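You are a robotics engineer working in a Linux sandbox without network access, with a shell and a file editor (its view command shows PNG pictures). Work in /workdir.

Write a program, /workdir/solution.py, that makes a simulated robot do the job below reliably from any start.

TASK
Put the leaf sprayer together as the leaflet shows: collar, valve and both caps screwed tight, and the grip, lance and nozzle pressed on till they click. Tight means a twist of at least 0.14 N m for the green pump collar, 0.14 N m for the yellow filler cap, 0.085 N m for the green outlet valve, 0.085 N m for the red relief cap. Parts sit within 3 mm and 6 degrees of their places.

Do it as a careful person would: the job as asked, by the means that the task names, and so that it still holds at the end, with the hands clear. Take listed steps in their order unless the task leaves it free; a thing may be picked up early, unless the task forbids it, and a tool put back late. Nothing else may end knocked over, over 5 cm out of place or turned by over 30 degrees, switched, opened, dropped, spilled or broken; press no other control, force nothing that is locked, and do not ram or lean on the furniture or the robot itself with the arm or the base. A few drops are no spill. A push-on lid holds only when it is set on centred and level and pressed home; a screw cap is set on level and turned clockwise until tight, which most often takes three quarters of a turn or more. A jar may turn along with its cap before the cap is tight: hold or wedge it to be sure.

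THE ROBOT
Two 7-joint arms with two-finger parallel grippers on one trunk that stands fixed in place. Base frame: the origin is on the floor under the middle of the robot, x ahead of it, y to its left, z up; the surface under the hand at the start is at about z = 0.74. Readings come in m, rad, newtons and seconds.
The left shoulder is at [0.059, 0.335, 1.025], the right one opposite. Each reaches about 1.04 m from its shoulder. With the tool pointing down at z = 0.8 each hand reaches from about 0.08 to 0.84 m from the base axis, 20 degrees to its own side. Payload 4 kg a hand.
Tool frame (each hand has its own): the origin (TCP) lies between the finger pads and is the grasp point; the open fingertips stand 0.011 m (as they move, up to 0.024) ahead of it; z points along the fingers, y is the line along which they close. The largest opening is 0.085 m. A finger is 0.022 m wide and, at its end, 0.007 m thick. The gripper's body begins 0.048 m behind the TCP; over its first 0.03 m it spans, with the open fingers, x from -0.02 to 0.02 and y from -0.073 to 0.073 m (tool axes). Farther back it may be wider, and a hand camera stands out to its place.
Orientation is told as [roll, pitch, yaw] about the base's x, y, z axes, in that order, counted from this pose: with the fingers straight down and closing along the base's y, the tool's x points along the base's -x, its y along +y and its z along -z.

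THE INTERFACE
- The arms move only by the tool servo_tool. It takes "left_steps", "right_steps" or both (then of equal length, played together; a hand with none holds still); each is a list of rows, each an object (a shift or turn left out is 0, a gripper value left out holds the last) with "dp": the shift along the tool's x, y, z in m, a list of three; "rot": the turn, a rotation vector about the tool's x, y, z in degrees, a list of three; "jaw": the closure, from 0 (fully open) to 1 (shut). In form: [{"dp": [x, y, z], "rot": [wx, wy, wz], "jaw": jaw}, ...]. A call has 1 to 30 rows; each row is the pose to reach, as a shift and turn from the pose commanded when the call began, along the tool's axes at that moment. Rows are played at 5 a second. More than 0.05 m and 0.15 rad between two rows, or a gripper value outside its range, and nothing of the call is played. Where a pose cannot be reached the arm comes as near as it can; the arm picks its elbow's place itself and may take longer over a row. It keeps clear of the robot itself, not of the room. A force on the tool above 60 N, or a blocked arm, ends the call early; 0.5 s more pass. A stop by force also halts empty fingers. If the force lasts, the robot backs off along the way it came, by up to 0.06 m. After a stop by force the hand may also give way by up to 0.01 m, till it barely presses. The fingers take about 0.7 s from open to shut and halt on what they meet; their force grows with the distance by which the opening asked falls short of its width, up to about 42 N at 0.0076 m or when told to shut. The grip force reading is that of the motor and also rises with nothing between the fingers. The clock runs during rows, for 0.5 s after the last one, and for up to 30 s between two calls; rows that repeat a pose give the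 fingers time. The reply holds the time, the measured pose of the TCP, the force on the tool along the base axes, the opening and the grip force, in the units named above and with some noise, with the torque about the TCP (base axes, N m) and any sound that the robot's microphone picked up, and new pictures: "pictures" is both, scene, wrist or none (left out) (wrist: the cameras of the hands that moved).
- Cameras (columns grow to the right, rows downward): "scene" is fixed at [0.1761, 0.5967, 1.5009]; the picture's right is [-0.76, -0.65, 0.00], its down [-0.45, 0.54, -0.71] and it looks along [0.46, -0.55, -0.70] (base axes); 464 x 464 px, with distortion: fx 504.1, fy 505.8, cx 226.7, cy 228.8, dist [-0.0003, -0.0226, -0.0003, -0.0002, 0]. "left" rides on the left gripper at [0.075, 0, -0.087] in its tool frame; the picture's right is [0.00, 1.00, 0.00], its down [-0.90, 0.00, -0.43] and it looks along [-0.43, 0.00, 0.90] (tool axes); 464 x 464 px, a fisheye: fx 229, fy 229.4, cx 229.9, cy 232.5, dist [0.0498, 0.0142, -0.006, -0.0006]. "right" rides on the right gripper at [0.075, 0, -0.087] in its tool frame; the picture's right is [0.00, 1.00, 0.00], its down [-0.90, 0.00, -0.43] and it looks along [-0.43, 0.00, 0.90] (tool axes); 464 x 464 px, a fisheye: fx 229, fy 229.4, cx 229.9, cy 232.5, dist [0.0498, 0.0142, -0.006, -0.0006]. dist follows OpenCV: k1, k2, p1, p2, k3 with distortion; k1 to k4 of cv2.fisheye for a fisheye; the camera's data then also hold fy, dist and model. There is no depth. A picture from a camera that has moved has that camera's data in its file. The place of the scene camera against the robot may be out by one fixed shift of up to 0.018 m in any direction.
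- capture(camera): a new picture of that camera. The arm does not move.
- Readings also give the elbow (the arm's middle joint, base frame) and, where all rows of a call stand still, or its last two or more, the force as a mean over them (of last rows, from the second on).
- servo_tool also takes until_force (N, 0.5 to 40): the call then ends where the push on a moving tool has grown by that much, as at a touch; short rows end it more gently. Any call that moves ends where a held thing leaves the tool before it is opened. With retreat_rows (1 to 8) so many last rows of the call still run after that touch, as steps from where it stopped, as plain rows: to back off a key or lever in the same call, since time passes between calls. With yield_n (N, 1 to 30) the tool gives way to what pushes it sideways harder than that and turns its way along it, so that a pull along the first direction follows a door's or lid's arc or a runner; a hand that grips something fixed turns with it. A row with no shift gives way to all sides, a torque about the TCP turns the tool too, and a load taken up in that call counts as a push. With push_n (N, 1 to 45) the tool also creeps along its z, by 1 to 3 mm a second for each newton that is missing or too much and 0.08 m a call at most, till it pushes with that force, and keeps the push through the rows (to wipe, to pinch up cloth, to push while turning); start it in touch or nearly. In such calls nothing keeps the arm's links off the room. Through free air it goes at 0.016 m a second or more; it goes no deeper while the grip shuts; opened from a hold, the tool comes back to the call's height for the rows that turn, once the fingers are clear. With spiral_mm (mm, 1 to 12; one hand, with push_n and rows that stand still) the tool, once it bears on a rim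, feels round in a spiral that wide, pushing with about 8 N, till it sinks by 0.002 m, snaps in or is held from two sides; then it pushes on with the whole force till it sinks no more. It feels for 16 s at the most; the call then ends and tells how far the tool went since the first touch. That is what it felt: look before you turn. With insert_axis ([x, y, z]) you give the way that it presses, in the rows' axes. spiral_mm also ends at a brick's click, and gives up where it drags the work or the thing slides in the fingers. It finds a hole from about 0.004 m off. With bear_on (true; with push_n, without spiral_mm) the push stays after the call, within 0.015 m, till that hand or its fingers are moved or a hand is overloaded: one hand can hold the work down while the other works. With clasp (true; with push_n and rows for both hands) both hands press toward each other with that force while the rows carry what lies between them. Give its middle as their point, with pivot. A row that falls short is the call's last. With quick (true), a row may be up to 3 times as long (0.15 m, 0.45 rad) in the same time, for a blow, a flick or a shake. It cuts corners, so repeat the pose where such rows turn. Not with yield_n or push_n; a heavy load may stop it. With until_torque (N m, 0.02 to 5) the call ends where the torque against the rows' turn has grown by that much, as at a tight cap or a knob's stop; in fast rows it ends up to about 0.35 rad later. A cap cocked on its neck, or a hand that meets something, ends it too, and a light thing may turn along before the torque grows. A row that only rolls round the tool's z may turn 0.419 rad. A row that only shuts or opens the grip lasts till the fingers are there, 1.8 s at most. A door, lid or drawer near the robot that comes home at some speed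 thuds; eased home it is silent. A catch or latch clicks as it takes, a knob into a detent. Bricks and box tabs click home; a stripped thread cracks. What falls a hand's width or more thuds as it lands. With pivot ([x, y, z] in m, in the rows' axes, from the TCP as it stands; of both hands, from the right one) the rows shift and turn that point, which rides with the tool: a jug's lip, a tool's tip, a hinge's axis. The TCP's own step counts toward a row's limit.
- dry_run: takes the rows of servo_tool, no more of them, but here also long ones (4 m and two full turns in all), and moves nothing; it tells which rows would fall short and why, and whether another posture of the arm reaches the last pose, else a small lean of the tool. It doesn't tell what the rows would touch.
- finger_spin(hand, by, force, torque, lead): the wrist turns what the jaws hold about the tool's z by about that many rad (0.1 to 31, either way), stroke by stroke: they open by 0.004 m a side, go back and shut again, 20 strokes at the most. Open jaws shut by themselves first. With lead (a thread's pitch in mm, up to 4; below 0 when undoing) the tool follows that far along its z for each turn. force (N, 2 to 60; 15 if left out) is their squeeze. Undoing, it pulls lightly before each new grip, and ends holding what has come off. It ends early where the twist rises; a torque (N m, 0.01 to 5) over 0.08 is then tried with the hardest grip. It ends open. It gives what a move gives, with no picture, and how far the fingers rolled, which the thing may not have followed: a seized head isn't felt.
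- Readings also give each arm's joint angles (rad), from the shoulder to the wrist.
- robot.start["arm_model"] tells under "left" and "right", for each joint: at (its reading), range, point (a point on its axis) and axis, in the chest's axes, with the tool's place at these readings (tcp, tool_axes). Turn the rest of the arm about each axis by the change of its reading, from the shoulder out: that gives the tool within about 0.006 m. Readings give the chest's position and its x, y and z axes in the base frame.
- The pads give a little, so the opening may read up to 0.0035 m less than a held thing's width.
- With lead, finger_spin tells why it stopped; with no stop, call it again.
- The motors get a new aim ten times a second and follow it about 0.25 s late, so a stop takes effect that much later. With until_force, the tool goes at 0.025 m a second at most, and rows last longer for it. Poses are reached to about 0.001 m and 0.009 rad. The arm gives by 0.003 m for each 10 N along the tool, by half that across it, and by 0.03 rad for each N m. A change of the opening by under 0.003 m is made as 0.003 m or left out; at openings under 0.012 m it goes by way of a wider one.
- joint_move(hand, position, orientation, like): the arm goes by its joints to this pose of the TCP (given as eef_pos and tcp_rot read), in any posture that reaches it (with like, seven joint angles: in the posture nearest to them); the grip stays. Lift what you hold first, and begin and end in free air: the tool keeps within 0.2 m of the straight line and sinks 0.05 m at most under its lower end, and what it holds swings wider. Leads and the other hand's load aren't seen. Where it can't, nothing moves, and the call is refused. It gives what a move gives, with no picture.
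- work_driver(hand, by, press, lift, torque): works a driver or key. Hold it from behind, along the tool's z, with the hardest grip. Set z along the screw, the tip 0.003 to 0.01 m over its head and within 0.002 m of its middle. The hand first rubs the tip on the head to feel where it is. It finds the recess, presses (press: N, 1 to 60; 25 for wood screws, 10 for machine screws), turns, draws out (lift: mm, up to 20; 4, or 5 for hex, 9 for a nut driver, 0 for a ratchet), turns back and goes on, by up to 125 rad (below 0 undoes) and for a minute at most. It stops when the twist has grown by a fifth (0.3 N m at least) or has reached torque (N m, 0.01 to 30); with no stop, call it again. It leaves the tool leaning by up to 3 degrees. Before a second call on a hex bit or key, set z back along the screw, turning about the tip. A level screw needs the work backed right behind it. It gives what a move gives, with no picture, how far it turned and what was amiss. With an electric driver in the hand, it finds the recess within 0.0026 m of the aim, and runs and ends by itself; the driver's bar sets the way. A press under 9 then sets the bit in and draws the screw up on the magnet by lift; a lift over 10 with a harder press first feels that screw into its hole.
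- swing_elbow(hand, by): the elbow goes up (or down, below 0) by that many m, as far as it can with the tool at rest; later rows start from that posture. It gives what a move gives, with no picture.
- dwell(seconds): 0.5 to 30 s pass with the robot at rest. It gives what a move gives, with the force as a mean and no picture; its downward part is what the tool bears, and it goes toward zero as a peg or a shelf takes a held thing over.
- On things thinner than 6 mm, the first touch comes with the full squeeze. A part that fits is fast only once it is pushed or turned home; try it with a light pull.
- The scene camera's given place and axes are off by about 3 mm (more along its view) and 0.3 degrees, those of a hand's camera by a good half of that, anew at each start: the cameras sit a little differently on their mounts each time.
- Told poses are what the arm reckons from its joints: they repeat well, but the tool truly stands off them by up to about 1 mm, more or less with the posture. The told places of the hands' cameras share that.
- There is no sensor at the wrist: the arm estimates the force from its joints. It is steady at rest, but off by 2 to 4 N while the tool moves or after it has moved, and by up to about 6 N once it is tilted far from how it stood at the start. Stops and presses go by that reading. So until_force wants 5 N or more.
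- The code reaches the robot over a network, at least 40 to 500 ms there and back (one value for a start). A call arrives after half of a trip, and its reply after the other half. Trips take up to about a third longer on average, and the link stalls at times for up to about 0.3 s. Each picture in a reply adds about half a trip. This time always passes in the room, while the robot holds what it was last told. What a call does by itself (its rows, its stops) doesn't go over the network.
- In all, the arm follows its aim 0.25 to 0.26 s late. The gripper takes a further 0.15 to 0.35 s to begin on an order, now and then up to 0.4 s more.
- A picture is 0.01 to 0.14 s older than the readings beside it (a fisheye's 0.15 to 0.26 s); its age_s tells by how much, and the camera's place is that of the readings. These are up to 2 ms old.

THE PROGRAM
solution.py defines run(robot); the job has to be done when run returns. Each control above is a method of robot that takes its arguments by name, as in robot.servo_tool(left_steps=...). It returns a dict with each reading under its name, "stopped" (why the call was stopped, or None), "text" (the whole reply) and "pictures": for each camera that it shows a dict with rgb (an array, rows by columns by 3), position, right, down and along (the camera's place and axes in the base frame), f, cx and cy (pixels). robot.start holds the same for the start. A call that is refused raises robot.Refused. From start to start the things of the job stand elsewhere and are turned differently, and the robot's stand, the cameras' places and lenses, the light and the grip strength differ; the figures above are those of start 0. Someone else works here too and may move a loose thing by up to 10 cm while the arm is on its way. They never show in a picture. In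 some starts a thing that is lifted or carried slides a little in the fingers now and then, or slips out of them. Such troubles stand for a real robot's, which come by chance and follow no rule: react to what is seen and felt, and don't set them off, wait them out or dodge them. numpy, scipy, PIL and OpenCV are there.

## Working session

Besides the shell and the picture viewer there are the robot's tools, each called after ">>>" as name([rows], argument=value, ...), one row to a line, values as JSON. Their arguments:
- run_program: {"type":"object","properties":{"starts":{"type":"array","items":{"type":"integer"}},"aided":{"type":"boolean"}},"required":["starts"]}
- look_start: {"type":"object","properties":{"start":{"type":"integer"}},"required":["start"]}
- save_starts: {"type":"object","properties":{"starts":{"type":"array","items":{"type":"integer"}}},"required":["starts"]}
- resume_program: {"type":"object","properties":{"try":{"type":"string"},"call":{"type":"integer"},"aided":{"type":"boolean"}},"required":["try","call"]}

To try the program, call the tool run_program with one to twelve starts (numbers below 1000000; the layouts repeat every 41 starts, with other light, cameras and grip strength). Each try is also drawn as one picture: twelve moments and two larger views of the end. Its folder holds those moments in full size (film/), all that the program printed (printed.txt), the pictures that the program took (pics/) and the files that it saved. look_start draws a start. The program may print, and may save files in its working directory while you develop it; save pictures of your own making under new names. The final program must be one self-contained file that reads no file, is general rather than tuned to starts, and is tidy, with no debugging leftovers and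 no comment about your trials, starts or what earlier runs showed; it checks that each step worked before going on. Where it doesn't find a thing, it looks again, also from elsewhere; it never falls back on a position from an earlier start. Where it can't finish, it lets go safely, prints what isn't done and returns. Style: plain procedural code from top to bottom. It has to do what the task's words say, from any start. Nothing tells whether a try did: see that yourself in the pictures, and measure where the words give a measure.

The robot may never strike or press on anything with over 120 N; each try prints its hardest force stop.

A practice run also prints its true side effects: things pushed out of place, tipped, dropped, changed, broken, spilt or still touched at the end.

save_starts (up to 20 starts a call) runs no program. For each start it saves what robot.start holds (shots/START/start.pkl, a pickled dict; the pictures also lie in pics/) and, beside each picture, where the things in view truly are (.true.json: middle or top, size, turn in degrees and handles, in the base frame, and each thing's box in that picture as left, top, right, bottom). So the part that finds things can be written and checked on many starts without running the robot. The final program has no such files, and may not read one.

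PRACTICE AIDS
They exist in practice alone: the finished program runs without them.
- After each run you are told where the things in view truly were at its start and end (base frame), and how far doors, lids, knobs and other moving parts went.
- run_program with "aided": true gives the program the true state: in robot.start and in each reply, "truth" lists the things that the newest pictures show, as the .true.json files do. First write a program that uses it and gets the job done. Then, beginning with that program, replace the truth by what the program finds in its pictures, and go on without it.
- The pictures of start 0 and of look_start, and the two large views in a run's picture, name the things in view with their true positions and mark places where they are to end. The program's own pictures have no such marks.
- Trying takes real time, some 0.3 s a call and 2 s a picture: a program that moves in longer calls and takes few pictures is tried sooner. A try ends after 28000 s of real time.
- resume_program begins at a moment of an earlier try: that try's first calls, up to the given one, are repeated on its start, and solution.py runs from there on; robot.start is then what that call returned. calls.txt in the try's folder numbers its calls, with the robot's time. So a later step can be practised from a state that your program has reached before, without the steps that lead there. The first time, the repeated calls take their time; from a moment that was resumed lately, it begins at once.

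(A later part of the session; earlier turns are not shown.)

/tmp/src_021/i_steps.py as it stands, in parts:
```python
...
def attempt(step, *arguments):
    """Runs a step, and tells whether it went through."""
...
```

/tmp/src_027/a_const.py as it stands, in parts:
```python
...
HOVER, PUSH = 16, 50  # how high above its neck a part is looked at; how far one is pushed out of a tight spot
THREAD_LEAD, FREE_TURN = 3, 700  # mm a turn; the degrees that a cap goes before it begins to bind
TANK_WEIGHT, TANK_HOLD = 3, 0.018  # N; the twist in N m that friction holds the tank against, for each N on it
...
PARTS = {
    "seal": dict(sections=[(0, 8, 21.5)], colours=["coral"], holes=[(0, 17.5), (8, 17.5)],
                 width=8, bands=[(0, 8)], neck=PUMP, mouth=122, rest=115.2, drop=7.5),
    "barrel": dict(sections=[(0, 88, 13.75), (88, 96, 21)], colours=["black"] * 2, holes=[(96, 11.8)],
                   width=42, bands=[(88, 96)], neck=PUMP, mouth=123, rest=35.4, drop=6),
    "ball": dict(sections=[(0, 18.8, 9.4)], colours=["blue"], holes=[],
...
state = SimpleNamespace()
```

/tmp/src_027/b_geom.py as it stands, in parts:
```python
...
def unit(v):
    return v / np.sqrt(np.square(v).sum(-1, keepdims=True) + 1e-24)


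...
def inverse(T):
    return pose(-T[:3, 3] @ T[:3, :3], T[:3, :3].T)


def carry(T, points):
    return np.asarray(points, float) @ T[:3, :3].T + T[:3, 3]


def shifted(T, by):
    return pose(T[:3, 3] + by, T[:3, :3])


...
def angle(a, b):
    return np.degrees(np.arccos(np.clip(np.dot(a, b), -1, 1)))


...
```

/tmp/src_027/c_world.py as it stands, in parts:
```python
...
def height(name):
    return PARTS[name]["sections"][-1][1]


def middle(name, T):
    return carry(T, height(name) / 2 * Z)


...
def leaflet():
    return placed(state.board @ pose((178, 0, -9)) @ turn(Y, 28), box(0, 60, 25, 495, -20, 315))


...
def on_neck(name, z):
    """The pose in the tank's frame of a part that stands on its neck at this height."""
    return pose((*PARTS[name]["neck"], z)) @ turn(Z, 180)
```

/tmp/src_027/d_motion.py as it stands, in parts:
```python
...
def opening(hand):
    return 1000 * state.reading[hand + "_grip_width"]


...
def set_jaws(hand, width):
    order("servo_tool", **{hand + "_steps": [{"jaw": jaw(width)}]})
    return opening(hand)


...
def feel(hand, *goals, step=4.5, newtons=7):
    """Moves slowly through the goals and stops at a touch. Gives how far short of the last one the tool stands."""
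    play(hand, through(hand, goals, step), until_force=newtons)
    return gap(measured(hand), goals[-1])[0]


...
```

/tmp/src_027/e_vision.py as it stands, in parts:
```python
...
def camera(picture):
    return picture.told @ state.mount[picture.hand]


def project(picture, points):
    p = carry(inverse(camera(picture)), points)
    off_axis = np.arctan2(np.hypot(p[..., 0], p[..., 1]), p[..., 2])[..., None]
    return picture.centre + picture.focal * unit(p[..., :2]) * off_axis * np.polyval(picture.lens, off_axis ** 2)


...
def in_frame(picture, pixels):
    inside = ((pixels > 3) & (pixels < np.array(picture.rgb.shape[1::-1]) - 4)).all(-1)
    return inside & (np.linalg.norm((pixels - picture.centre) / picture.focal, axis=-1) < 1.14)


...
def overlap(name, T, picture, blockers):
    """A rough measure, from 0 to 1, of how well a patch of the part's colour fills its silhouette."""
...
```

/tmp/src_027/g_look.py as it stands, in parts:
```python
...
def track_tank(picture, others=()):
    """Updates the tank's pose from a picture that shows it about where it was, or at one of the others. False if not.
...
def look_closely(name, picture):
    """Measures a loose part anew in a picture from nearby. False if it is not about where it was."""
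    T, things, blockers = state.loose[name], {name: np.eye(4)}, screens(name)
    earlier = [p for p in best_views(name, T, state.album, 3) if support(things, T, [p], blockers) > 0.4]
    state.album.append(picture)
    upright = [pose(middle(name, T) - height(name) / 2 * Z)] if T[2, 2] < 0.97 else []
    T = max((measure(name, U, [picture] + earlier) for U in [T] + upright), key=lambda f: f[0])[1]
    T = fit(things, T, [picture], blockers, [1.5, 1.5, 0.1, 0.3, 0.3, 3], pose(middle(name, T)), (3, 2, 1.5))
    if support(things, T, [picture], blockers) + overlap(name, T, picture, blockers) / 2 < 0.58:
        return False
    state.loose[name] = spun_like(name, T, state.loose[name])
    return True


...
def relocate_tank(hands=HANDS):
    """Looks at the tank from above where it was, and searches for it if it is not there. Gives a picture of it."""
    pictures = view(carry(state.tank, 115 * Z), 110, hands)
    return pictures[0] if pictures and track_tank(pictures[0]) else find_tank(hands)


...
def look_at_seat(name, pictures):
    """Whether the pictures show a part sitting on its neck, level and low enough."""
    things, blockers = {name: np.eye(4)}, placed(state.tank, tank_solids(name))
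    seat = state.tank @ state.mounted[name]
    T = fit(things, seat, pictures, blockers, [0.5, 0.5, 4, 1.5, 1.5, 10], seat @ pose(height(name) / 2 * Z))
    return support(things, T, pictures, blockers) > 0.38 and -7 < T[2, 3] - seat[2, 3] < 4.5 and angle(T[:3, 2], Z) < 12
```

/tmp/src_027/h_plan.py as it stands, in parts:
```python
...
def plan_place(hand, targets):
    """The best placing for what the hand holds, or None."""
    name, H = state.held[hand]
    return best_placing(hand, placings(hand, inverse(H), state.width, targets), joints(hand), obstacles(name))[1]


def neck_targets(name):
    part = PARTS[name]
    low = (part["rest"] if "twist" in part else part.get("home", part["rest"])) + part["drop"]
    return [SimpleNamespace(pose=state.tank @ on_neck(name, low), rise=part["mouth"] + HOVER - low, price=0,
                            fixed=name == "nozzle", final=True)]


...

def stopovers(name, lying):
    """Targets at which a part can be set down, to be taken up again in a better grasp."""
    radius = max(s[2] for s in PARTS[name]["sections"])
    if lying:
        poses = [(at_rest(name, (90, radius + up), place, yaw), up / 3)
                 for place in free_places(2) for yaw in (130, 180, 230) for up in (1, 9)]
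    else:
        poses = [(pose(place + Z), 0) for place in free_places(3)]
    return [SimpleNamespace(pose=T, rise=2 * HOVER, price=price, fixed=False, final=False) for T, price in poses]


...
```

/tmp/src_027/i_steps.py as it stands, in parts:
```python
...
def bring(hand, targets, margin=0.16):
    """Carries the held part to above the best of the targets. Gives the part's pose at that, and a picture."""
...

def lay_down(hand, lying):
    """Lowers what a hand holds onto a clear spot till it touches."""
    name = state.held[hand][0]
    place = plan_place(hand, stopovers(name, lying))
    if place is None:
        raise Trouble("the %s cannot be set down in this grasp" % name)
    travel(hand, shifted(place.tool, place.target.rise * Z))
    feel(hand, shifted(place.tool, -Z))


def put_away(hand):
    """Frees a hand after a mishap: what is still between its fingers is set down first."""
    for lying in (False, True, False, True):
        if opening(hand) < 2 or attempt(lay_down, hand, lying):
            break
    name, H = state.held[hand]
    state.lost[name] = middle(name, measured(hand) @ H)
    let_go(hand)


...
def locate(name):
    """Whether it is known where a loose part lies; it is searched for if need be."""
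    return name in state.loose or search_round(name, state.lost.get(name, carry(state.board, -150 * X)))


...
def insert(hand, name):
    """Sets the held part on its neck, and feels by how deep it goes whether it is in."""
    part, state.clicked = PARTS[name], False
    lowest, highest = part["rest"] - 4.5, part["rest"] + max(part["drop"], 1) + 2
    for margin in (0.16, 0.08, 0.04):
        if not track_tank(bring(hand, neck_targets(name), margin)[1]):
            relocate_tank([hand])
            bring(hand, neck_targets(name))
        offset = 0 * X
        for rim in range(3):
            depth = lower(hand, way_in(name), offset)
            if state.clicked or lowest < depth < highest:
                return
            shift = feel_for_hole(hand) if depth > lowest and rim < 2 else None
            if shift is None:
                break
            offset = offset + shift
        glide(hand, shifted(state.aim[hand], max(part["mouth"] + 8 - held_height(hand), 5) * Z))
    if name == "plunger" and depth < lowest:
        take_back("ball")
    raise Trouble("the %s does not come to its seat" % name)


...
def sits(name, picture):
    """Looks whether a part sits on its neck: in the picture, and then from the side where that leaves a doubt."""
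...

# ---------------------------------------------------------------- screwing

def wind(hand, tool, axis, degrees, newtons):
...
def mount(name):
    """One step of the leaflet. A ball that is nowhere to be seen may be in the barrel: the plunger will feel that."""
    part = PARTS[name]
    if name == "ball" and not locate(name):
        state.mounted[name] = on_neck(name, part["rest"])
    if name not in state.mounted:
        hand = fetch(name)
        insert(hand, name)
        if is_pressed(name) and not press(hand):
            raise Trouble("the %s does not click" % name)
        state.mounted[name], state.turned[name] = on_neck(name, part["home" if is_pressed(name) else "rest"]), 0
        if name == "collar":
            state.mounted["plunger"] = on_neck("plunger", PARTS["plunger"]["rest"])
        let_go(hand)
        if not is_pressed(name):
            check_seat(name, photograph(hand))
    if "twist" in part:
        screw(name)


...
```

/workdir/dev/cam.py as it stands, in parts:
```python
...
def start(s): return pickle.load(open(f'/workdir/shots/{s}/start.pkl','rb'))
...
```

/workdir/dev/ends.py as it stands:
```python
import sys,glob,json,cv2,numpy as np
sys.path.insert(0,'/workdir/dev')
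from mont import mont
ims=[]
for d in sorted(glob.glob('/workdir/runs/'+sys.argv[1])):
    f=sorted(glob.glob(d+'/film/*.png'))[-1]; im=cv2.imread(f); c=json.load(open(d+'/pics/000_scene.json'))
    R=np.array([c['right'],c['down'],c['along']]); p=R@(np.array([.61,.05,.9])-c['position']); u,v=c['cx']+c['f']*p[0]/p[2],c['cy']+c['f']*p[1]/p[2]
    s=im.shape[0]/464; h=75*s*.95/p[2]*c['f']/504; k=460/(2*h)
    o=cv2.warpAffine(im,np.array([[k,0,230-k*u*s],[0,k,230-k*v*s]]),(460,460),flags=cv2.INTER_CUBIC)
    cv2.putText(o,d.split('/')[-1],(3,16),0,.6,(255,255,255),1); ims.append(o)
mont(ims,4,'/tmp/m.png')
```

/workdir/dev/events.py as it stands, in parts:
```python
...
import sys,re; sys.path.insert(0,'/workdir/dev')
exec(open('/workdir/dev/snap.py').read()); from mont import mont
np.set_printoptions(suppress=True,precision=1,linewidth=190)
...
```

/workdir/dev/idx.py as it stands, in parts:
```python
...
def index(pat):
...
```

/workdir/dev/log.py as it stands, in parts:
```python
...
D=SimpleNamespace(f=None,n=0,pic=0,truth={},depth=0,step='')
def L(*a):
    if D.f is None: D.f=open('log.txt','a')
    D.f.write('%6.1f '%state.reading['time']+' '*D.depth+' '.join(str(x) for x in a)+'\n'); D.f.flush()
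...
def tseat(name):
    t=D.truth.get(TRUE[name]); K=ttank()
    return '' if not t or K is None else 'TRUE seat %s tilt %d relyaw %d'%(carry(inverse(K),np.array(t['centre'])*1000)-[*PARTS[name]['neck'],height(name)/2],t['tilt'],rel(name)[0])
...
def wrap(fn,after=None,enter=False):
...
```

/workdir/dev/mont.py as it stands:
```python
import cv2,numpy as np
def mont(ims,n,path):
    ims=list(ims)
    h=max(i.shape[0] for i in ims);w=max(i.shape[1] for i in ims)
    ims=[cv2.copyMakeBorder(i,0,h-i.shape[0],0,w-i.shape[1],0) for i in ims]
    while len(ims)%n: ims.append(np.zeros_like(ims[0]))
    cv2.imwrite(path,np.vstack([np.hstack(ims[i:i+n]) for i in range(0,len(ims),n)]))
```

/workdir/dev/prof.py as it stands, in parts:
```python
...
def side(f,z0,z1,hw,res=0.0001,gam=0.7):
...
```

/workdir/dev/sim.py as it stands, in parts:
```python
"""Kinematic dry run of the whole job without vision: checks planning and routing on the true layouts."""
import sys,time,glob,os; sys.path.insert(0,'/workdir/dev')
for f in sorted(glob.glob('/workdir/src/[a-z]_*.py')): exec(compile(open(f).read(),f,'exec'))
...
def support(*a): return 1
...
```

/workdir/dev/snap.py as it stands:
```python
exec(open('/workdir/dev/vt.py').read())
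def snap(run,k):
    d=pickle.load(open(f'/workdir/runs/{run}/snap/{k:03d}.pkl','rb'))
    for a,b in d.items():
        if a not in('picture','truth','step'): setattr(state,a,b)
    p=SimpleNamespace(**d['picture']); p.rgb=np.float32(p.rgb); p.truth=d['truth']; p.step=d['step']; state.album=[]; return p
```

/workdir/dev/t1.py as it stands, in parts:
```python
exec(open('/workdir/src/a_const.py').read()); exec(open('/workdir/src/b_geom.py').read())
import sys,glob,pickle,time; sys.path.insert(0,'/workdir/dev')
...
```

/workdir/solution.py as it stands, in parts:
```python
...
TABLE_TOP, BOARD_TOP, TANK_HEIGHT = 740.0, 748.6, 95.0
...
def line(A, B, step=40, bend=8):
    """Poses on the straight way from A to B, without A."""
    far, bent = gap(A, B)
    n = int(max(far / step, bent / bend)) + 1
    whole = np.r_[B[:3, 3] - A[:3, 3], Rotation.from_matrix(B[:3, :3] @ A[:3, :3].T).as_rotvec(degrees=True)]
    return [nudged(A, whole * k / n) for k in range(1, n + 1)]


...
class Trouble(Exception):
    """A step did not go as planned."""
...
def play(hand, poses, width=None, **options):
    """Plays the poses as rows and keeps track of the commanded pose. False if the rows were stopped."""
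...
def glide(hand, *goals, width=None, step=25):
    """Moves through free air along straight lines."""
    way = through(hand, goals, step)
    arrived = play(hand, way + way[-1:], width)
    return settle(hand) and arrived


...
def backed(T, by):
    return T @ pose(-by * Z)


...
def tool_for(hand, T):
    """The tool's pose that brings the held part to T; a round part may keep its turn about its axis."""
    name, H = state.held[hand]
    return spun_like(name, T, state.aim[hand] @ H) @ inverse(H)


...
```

View /tmp/m.png

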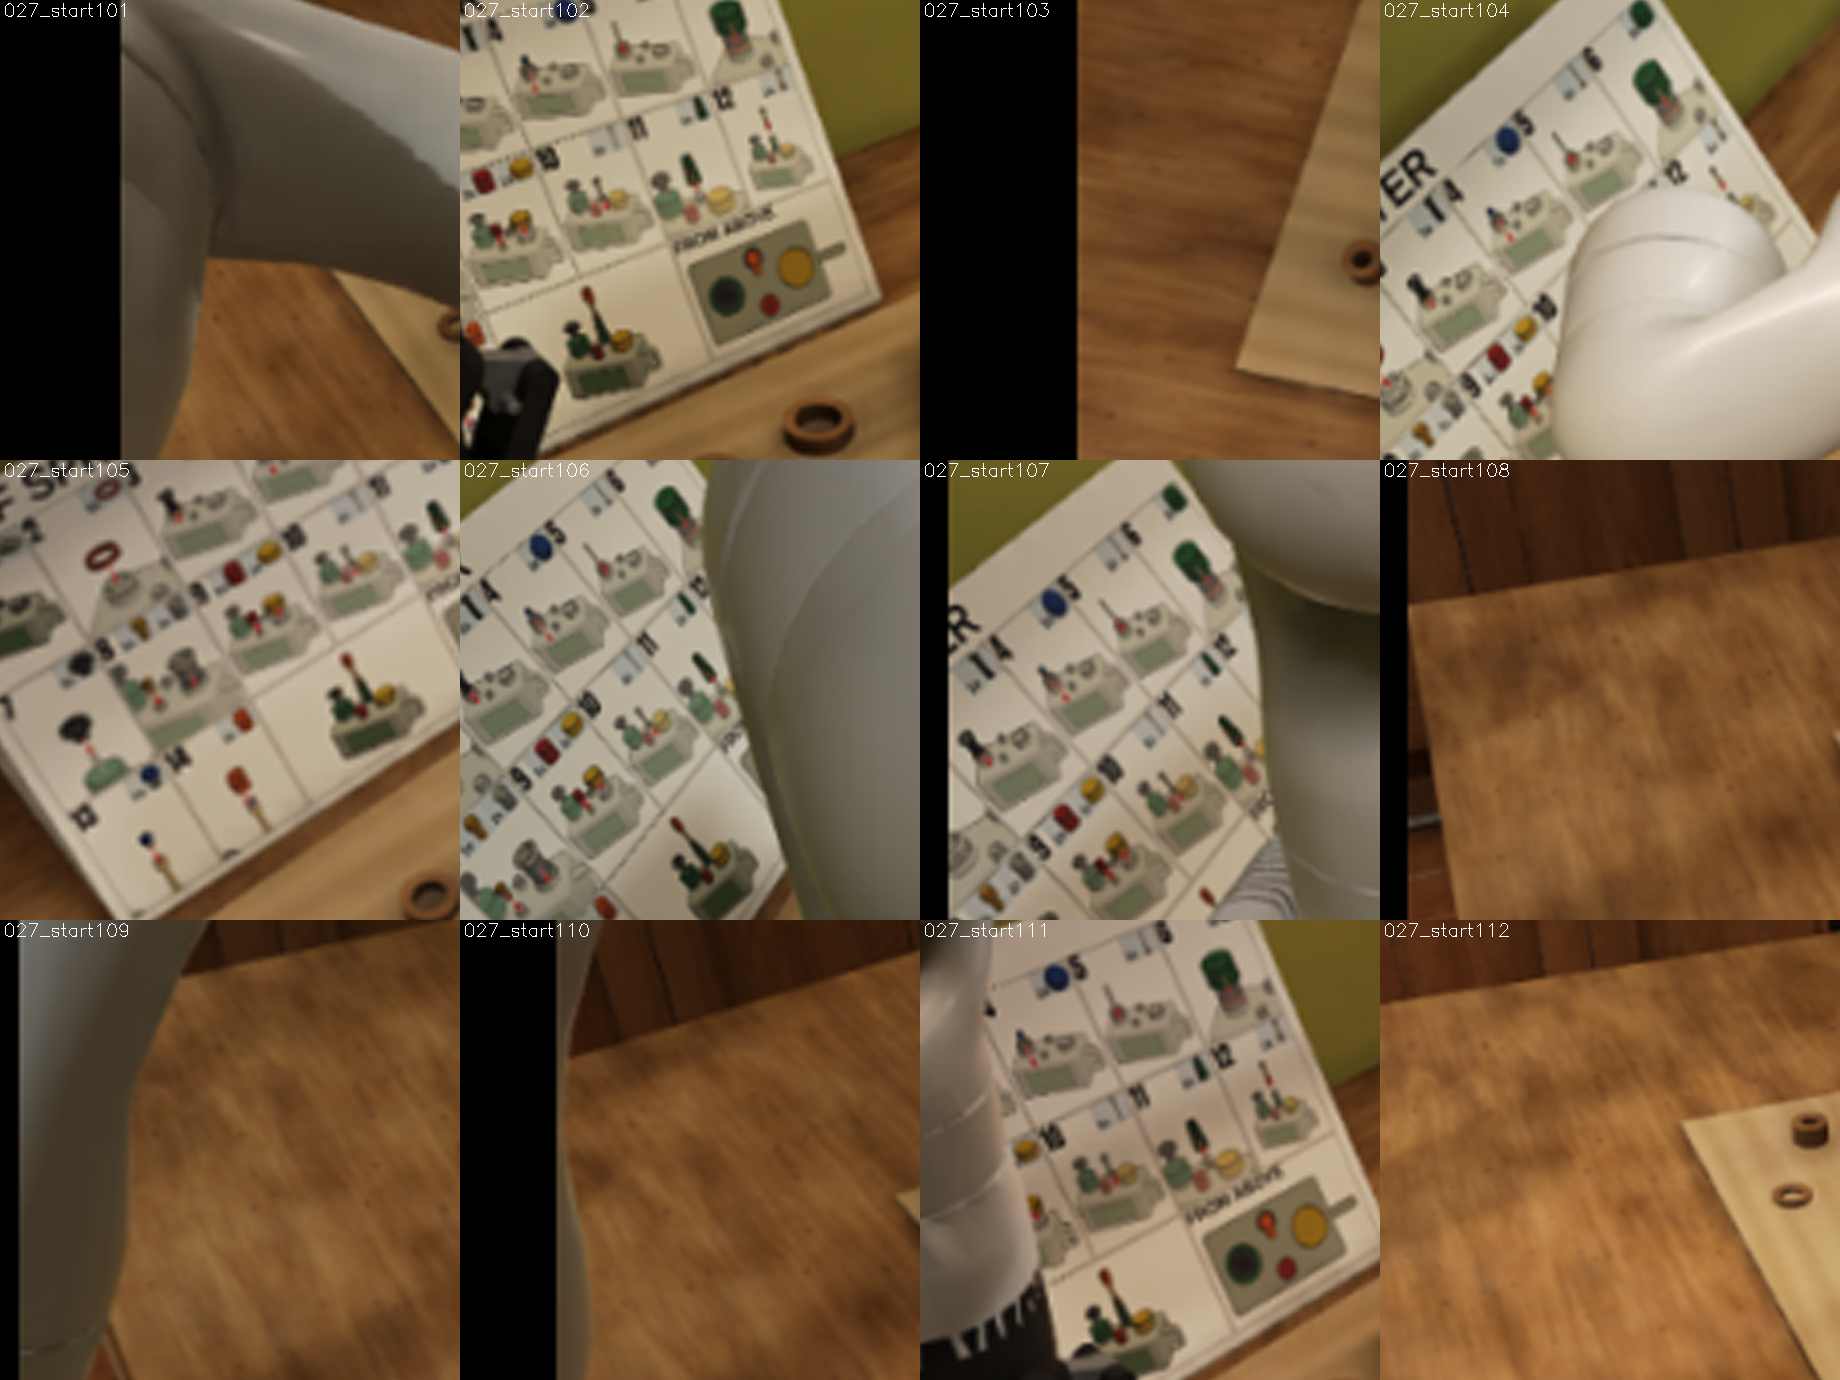

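```bash
cd /workdir; sed -i 's/230-k\*u\*s\]/230-k*(u*s+(im.shape[1]-im.shape[0])\/2)]/' dev/ends.py; python3 dev/ends.py '027_*'
```

```text
(no output)
```

View /tmp/m.png

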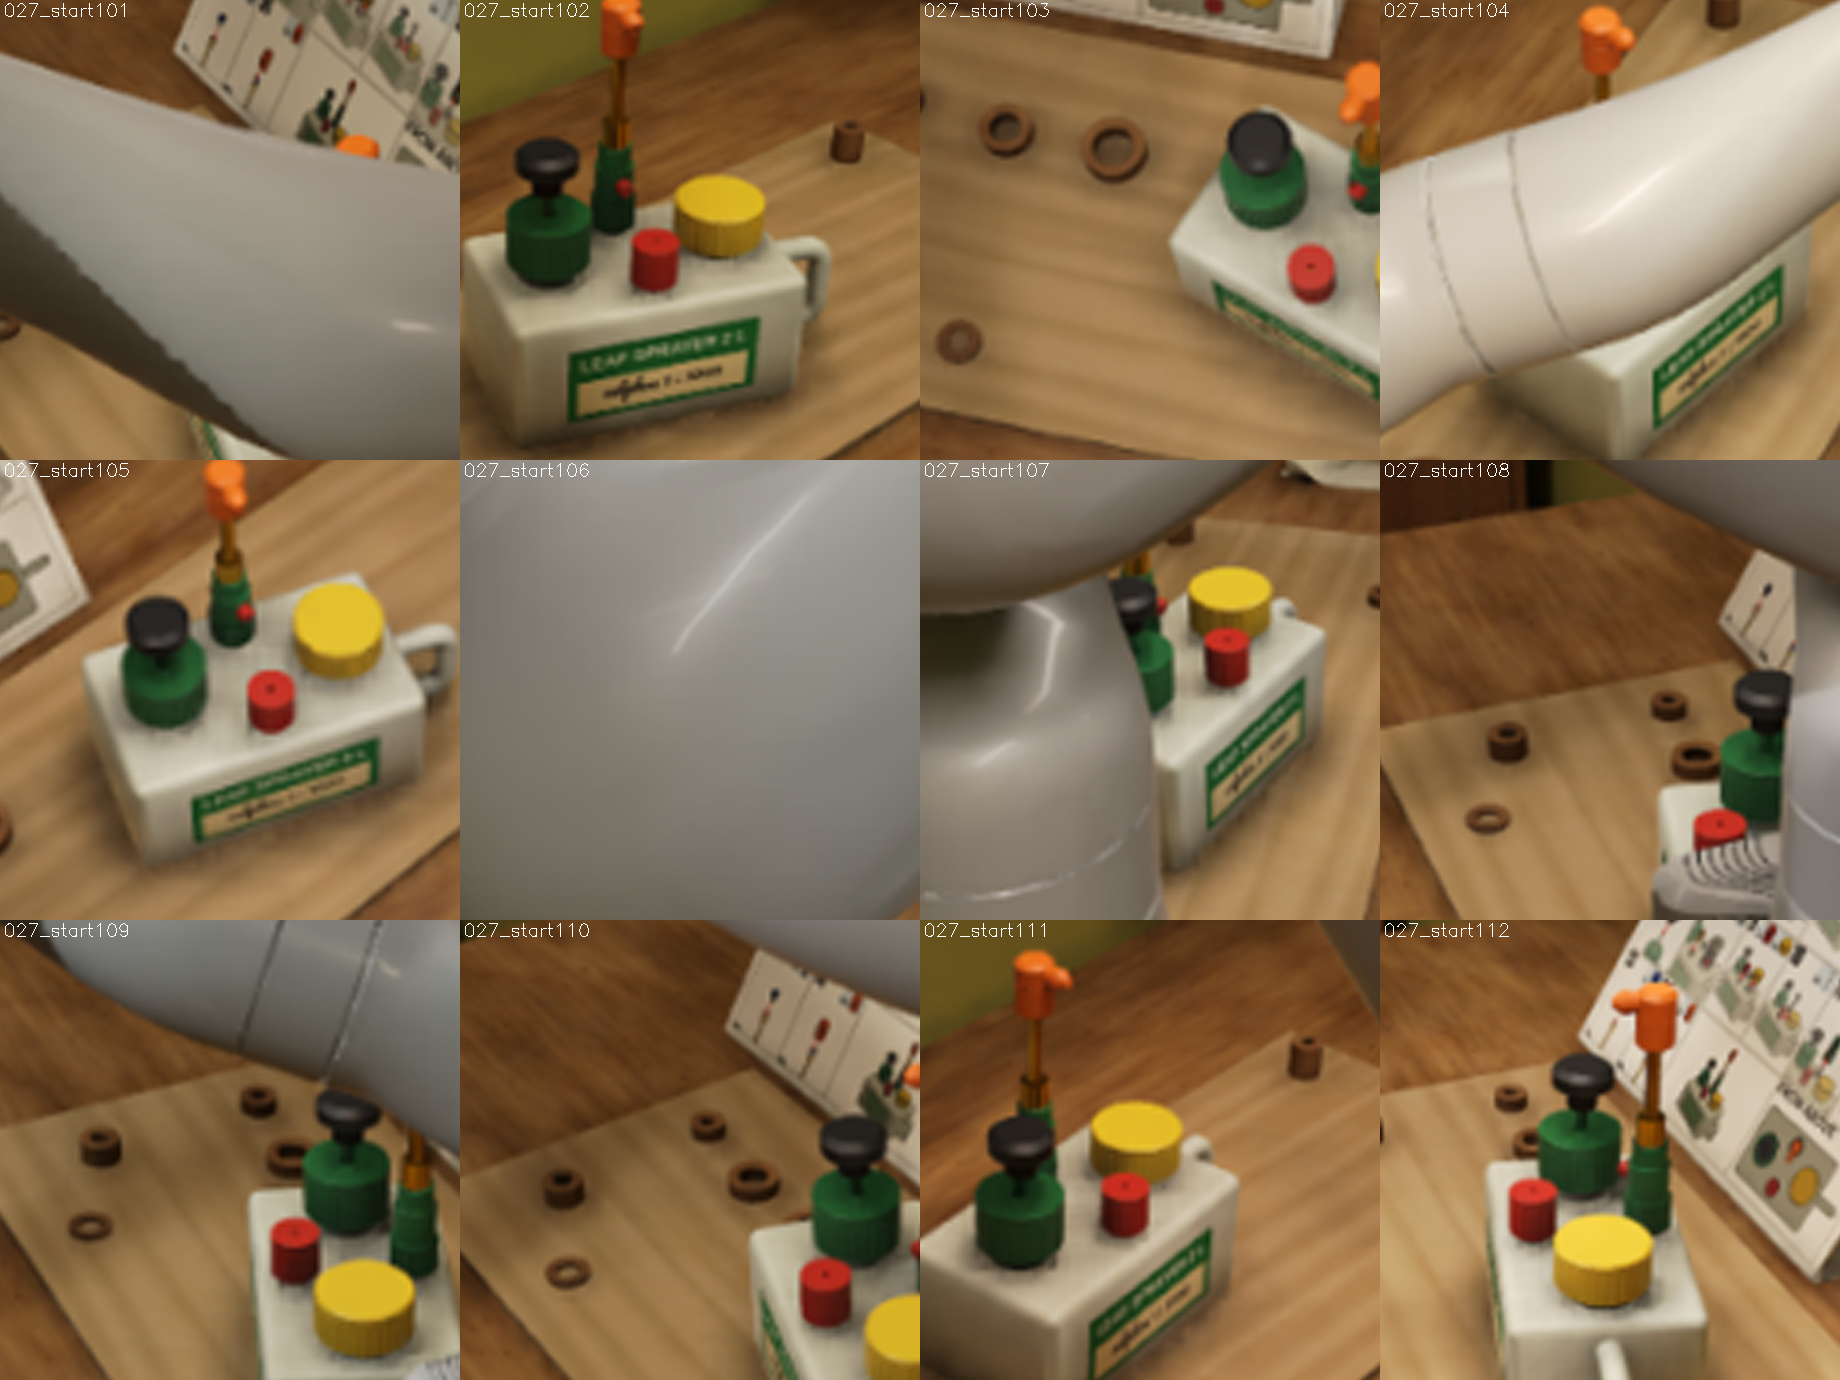

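```bash
cd /workdir; cat dev/ed.py; cp -r src /tmp/src_027b; python3 - <<'E'
import sys; sys.path.insert(0,'/workdir/dev')
from ed import sub, between
H='/workdir/src/h_plan.py'; I='/workdir/src/i_steps.py'; G='/workdir/src/g_look.py'
def rep(f,a,b):
    s=open(f).read(); assert s.count(a)==1,(f,a,s.count(a)); open(f,'w').write(s.replace(a,b))
rep(H,'''def neck_targets(name):
    part = PARTS[name]
    low = (part["rest"] if "twist" in part else part.get("home", part["rest"])) + part["drop"]
    return [SimpleNamespace(pose=state.tank @ on_neck(name, low), rise=part["mouth"] + HOVER - low, price=0,
                            fixed=name == "nozzle", final=True)]
''','''def neck_targets(name, leeway=0):
    """Targets on a part's neck. One that only drops into its seat may be let go higher by the leeway."""
    part = PARTS[name]
    low = (part["rest"] if "twist" in part else part.get("home", part["rest"])) + part["drop"]
    return [SimpleNamespace(pose=state.tank @ on_neck(name, low + up), rise=part["mouth"] + HOVER - low - up, price=up,
                            fixed=name == "nozzle", final=True)
            for up in range(0, 1 if "home" in part else leeway + 1, 3)]
''')
rep(H,'''def stopovers(name, lying):
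    """Targets at which a part can be set down, to be taken up again in a better grasp."""''','''def stopovers(name, lying, lift=0):
    """Targets at which a part can be set down, or let go higher by lift, to be taken up again in a better grasp."""''')
rep(H,'''    return [SimpleNamespace(pose=T, rise=2 * HOVER, price=price, fixed=False, final=False) for T, price in poses]
''','''    return [SimpleNamespace(pose=shifted(T, lift * Z), rise=2 * HOVER, price=price, fixed=False, final=False)
            for T, price in poses]
''')
rep(I,'''def lay_down(hand, lying):
    """Lowers what a hand holds onto a clear spot till it touches."""
    name = state.held[hand][0]
    place = plan_place(hand, stopovers(name, lying))
''','''def lay_down(hand, lying, lift):
    """Lowers what a hand holds onto a clear spot till it touches. The fingers may touch sooner by lift."""
    name = state.held[hand][0]
    place = plan_place(hand, stopovers(name, lying, lift))
''')
rep(I,'''    feel(hand, shifted(place.tool, -Z))
''','''    feel(hand, shifted(place.tool, -(1 + lift) * Z))
''')
rep(I,'''    for lying in (False, True, False, True):
        if opening(hand) < 2 or attempt(lay_down, hand, lying):
''','''    for lift, lying in itertools.product((0, 8, 20), (False, True)):
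        if set_jaws(hand, 0) < 2 or attempt(lay_down, hand, lying, lift):
''')
rep(I,'''    lowest, highest = part["rest"] - 4.5, part["rest"] + max(part["drop"], 1) + 2
    for margin in (0.16, 0.08, 0.04):
        if not track_tank(bring(hand, neck_targets(name), margin)[1]):
            relocate_tank([hand])
            bring(hand, neck_targets(name))
        offset = 0 * X
''','''    for margin in (0.16, 0.08, 0.04):
        target, picture = bring(hand, neck_targets(name, LEEWAY), margin)
        if not track_tank(picture):
            relocate_tank([hand])
            target = bring(hand, neck_targets(name, LEEWAY))[0]
        lowest, highest, offset = part["rest"] - 4.5, max(part["rest"] + 1, target[2, 3] - state.tank[2, 3]) + 2, 0 * X
''')
rep(I,'''# ---------------------------------------------------------------- screwing
''','''def has_dropped_in(name):
    """Whether a part that was last seen over its neck has dropped into its seat. It counts as mounted then.

    A ball that is nowhere to be seen may be in the barrel too: the plunger will feel that.
    """
    seat, found = on_neck(name, PARTS[name]["rest"]), locate(name)
    last_seen = middle(name, state.loose[name]) if found else state.lost[name]
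    aside = np.hypot(*carry(inverse(state.tank @ seat), last_seen)[:2])
    if "home" in PARTS[name] or aside > 28 and (found or name != "ball"):
        return False
    picture, state.mounted[name] = relocate_tank(), seat
    if not sits(name, picture):
        del state.mounted[name]
        return False
    state.loose.pop(name, None)
    return True


# ---------------------------------------------------------------- screwing
''')
rep(I,'''    """One step of the leaflet. A ball that is nowhere to be seen may be in the barrel: the plunger will feel that."""
    part = PARTS[name]
    if name == "ball" and not locate(name):
        state.mounted[name] = on_neck(name, part["rest"])
    if name not in state.mounted:
''','''    """One step of the leaflet."""
    part = PARTS[name]
    if name not in state.mounted and not has_dropped_in(name):
''')
rep(G,'''    """Measures a loose part anew in a picture from nearby. False if it is not about where it was."""
''','''    """Measures a loose part anew in a picture from nearby. False if it is not about where it was.

    Less is asked of a view from low down, which shows the part's unlit side.
    """
''')
rep(G,'''    if support(things, T, [picture], blockers) + overlap(name, T, picture, blockers) / 2 < 0.58:
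''','''    low = angle(unit(camera(picture)[:3, 3] - middle(name, T)), Z) > 55
    if support(things, T, [picture], blockers) + overlap(name, T, picture, blockers) / 2 < (0.46 if low else 0.58):
''')
rep('/workdir/src/a_const.py','''THREAD_LEAD, FREE''','''LEEWAY = 6  # how much higher a part may be let go that has ridden up in the fingers
THREAD_LEAD, FREE''')
E
awk 'length>120{print FILENAME": "FNR}' src/*.py; cat dev/sim.py | head -80
```

```text
def sub(f,a,b,n=1):
    f='/workdir/'+f; s=open(f).read(); assert s.count(a)>=1,(f,a); assert n==0 or s.count(a)==n,(f,a,s.count(a)); open(f,'w').write(s.replace(a,b))
def between(f,a,b,new):
    f='/workdir/'+f; s=open(f).read(); i=s.index(a); j=s.index(b,i) if b else len(s); open(f,'w').write(s[:i]+new+s[j:])
"""Kinematic dry run of the whole job without vision: checks planning and routing on the true layouts."""
import sys,time,glob,os; sys.path.insert(0,'/workdir/dev')
for f in sorted(glob.glob('/workdir/src/[a-z]_*.py')): exec(compile(open(f).read(),f,'exec'))
import warnings; warnings.simplefilter('ignore')
import cam,truth as TR,pickle
np.set_printoptions(suppress=True,precision=2,linewidth=170)
TRUE={'seal':'pump seal','barrel':'pump barrel','ball':'valve ball','plunger':'pump plunger','collar':'green pump collar','grip':'black pump grip','poppet':'relief poppet','strainer':'filler strainer','red cap':'red relief cap','yellow cap':'yellow filler cap','dip tube':'dip tube','valve':'green outlet valve','lance':'brass lance','filter':'nozzle filter','nozzle':'orange nozzle'}
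class Fake:
    class Refused(Exception): pass
    def __init__(s,n):
        s.start=cam.start(n); s.r=dict(s.start); state.reading=s.r; s.T={h:measured(h) for h in HANDS}; s.name=None; s.turned=0; s.notes=[]; s.jm=0
        for h in HANDS: s.r[h+'_ft_torque']=[0,0,0]
    def put(s,h,T,q=None):
        if q is None:
            q0=posture(h,s.T[h],np.array(s.r[h+'_joint angles'])); dq=abs(posture(h,T,q0)-q0).max()
            if dq>.6: s.notes.append('%s WHIRL %.1f'%(s.name,dq))
        s.T[h]=T; s.r=dict(s.r); s.r[h+'_eef_pos']=T[:3,3]/1000; s.r[h+'_tcp_rot']=Rotation.from_matrix((T@DOWNWARD)[:3,:3]).as_euler('xyz'); q=s.r[h+'_joint angles']=posture(h,T,np.array(s.r[h+'_joint angles'] if q is None else q))
        far=np.linalg.norm(mirrored(h,T)[:3,3]-WRIST_TO_TCP*mirrored(h,T)[:3,2]-SHOULDER)
        if far>730 or (abs(q)>JOINT_LIMITS+[0,0,0,.05,.6,.12,.17]).any(): s.notes.append('%s LIMIT %s %.0f'%(s.name,q,far))
        if headroom(T)<63: s.notes.append('%s HEAD %.0f'%(s.name,headroom(T)))
        if state.tank is not None and s.name:
            c=clearance(obstacles(s.name),carry(T,hand_shape(round(opening(h)))[1]),2)
            if c<-2.5 and not s.pushing: s.notes.append('%s HIT %.1f'%(s.name,c))
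    def servo_tool(s,**k):
        s.pushing=sys._getframe(3).f_code.co_name in('press','stroke','wind','lower'); s.r=dict(s.r,stopped=None,heard='click' if sys._getframe(3).f_code.co_name=='press' else None,text='')
        for h in HANDS:
            t0=s.r[h+'_ft_torque'][2]; T0=s.T[h]; rows=k.get(h+'_steps',[]); assert len(rows)<=30; zc=PARTS[s.name]['rest'] if 'until_force' in k and sys._getframe(3).f_code.co_name=='lower' and h in state.held else None
            for r in rows:
                T=T0@pose(np.array(r.get('dp',[0,0,0]))*1000,Rotation.from_rotvec(r.get('rot',[0,0,0]),degrees=True).as_matrix()); g=gap(T,s.T[h])
                assert g[0]<50 and (g[1]<8.59 or g[1]<24 and angle(T[:3,2],s.T[h][:3,2])<.01 and g[0]<.01),g
                if opening(h)<PARTS[s.name or 'ball']['width']+1 and s.pushing and h not in state.held:
                    s.turned+=wrapped(heading(s.T[h][:3,1])-heading(T[:3,1])); s.r[h+'_ft_torque']=[0,0,max(0,s.turned-720)*.013]
                else: s.r[h+'_ft_torque']=[0,0,0]
                if 'jaw' in r: s.r[h+'_grip_width']=((s.w if sys._getframe(3).f_code.co_name=='take' else PARTS[s.name]['width']) if r['jaw']==1 else FULL_OPENING*(1-r['jaw']))/1000
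                s.put(h,T); s.r['time']+=.2
                if zc is not None and (inverse(state.tank)@T@state.held[h][1])[2,3]<zc+1: s.r['stopped']='force'; break
                if 'until_torque' in k and s.r[h+'_ft_torque'][2]>k['until_torque']+t0: s.r['stopped']='torque'; s.r['text']="row's line"; break
        s.r['time']+=.7; return s.r
    def joint_move(s,hand,position,orientation,like): s.put(hand,pose(np.array(position)*1000,Rotation.from_euler('xyz',orientation).as_matrix())@DOWNWARD,like); s.jm+=1; s.r['time']+=8; return s.r
    def swing_elbow(s,**k): return s.r
    def dwell(s,**k): return s.r
def photograph(hand): return SimpleNamespace(hand=hand,told=measured(hand)@pose(CAMERA))
def track_tank(*p): return True
def tank_follows(h,a,d): return min(d,max(0,F.turned-720))
def look_closely(n,p):
    T=state.loose[n]
    if n in F.moved:
        c=middle(n,T); way=min(resting_ways(n),key=lambda w:abs(w[0]-angle(T[:3,2],Z))); state.loose[n]=at_rest(n,way,np.r_[c[:2],floor_under(c)],heading(T[:3,2]),79*(way[0]>0)); F.moved.remove(n)
    return True
def look_in_hand(h,p,m): return True
def look_at_rod(p): state.mounted['plunger']=on_neck('plunger',57.9)@turn(Z,rng.uniform(0,360))@turn(Y,6); return True
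def look_at_seat(n,p): return True
def search_round(n,p): return False
def pushing(hand,T,n): return T
_sd=set_down
def set_down(h,t): F.moved.append(state.held[h][0]); F.notes.append('stage '+state.held[h][0]); _sd(h,t)
_mount=mount
def mount(n): F.name=n; F.turned=0; _mount(n)
_take=take
_las=look_at_spout
def fit(th,T,*a,**k): return [measured(h)@H for h,(n,H) in state.held.items()][0]@turn(Z,rng.normal()*2.5)
def support(*a): return 1
def take(n,pl):
    if n=='nozzle': F.notes.append('nozzle %s lean %d'%(pl.hand,slant(pl.grasp)))
    if slant(pl.grasp)>30 and n not in('valve','nozzle'): F.notes.append('%s lean %d'%(n,slant(pl.grasp)))
    F.w=pl.width; _take(n,pl)
_ps=plan_stroke
def plan_stroke(n):
    r=_ps(n); F.notes.append('%s:%s'%(n[0],r and (round(slant(r.grasp)),r.span))); return r
def survey():
    t=TR.truth(N); state.tank=state.board=pose(np.array([*t['sprayer tank']['centre'][:2],0])*1000+[0,25.5,BOARD_TOP]); park('left'); park('right'); state.at_work='left'
    for n,tn in TRUE.items():
        if tn not in t: F.notes.append('unseen '+n); c=carry(state.tank,(136,-110,0)); tilt=0
        else: c=np.array(t[tn]['centre'])*1000; tilt=0 if n=='ball' else t[tn]['tilt']
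        way=min(resting_ways(n),key=lambda w:abs(w[0]-tilt)); 
        for k in range(30):
            T=at_rest(n,way,np.r_[c[:2],floor_under(c)],rng.uniform(0,360),rng.choice([79,-79]))
            if not way[0] or clearance(obstacles(n)[1:],carry(T,part_skin(n)),2)>-1: break
        state.loose[n]=T
for a in sys.argv[1:]:
```

```bash
cd /workdir; export OMP_NUM_THREADS=1 OPENBLAS_NUM_THREADS=1; nproc; cat > /tmp/t3.py <<'E'
exec(open('/workdir/dev/snap.py').read())
import sys,os,collections
res=collections.defaultdict(list)
order_=list(PARTS)
for d in sorted(glob.glob('/workdir/runs/026_*')):
    run=os.path.basename(d)
    for f in sorted(glob.glob(d+'/snap/[0-9]*.pkl')):
        k=int(os.path.basename(f)[:3]); p=snap(run,k)
        if state.tank is None or state.held or k<3: continue
        for name in ('seal','barrel','poppet','strainer','dip tube','filter'):
            prev=[n for n in order_[:order_.index(name)] if PARTS[n]['neck']==PARTS[name]['neck']]
            if name in state.mounted or any(n not in state.mounted for n in prev): continue
            seat=on_neck(name,PARTS[name]['rest']); top=carry(state.tank@seat,height(name)*Z)
            if np.linalg.norm(camera(p)[:3,3]-top)>260 or not in_frame(p,project(p,top)): continue
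            if len(res[name])>400 and k%3: continue
            state.mounted[name]=seat; r=look_at_seat(name,[p]); del state.mounted[name]; res[name].append(r)
for n,r in res.items(): print(n,len(r),sum(r))
E
timeout 550 python3 /tmp/t3.py
```

```text
1
seal 81 0
poppet 330 0
strainer 327 12
dip tube 517 21
barrel 13 0
filter 4 0
```

```bash
cd /workdir; export OMP_NUM_THREADS=1 OPENBLAS_NUM_THREADS=1; cat > dev/over.py <<'E'

# ---- development: opens the fingers over the neck, or takes a part too deep, to exercise the recovery
def _plan():
    if not hasattr(D,'over'):
        D.r2=np.random.default_rng(int(1e4*abs(state.robot.start['left_eef_pos'][0]+3*state.robot.start['right_eef_pos'][1]))+3)
        ns=[str(n) for n in D.r2.permutation(['seal','barrel','plunger','poppet','strainer','dip tube','filter'])]; D.over=ns[:3]; D.deep=ns[3:]; L('OVER',D.over,'DEEP',D.deep)
_lower=lower
def lower(hand,way,offset):
    _plan(); name=state.held[hand][0]
    if name in D.over:
        D.over.remove(name); z=PARTS[name]['mouth']+D.r2.uniform(-6,10)*(name!='seal')+4*(name=='seal')
        play(hand,line(state.aim[hand],tool_for(hand,state.tank@on_neck(name,z)),4.5),until_force=7)
        set_jaws(hand,opening(hand)+8); glide(hand,backed(state.aim[hand],45)); set_jaws(hand,0); L('DEV OVER',name,z); print('let go over the neck:',name)
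        raise Trouble('the %s has slipped'%name)
    return _lower(hand,way,offset)
_take2=take
def take(name,plan):
    _plan()
    if name in D.deep and name!='seal' and state.loose[name][2,2]>.99:
        D.deep.remove(name); true=plan.grasp; _feel=globals()['feel']
        def f(hand,*goals,**k): return _feel(hand,*goals[:-1],shifted(goals[-1],-4.5*Z),**k)
        globals()['feel']=f; L('DEV DEEP',name)
        try: return _take2(name,plan)
        finally: globals()['feel']=_feel
    return _take2(name,plan)
wrap('has_dropped_in',lambda r,n:'%s %s'%(r,tseat(n) if r else ''))
wrap('bring',lambda r,h,*a:'target z %.1f'%(r[0][2,3]-BOARD_TOP))
E
timeout 500 python3 dev/sim.py 3 29 2>&1 | tail -8; cat src/[a-z]_*.py dev/log.py dev/over.py > solution.py; python3 -c "import ast;ast.parse(open('solution.py').read())"
```

```text
== start 3
The sprayer is put together.
  tank [660.    0.5] cpu 41 sim 675 jm 0 ['seal HIT -3.1', 'c:(0, 310)', 'r:(0, 100)', 'y:(0, 310)', 'v:(16, 120)', 'nozzle right lean 68', 'stage nozzle', 'nozzle right lean 56']
== start 29
The sprayer is put together.
  tank [610.   50.5] cpu 31 sim 659 jm 1 ['seal HIT -2.8', 'barrel lean 68', 'c:(0, 320)', 'strainer lean 56', 'r:(0, 100)', 'y:(0, 320)', 'v:(0, 310)', 'nozzle left lean 90']
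```

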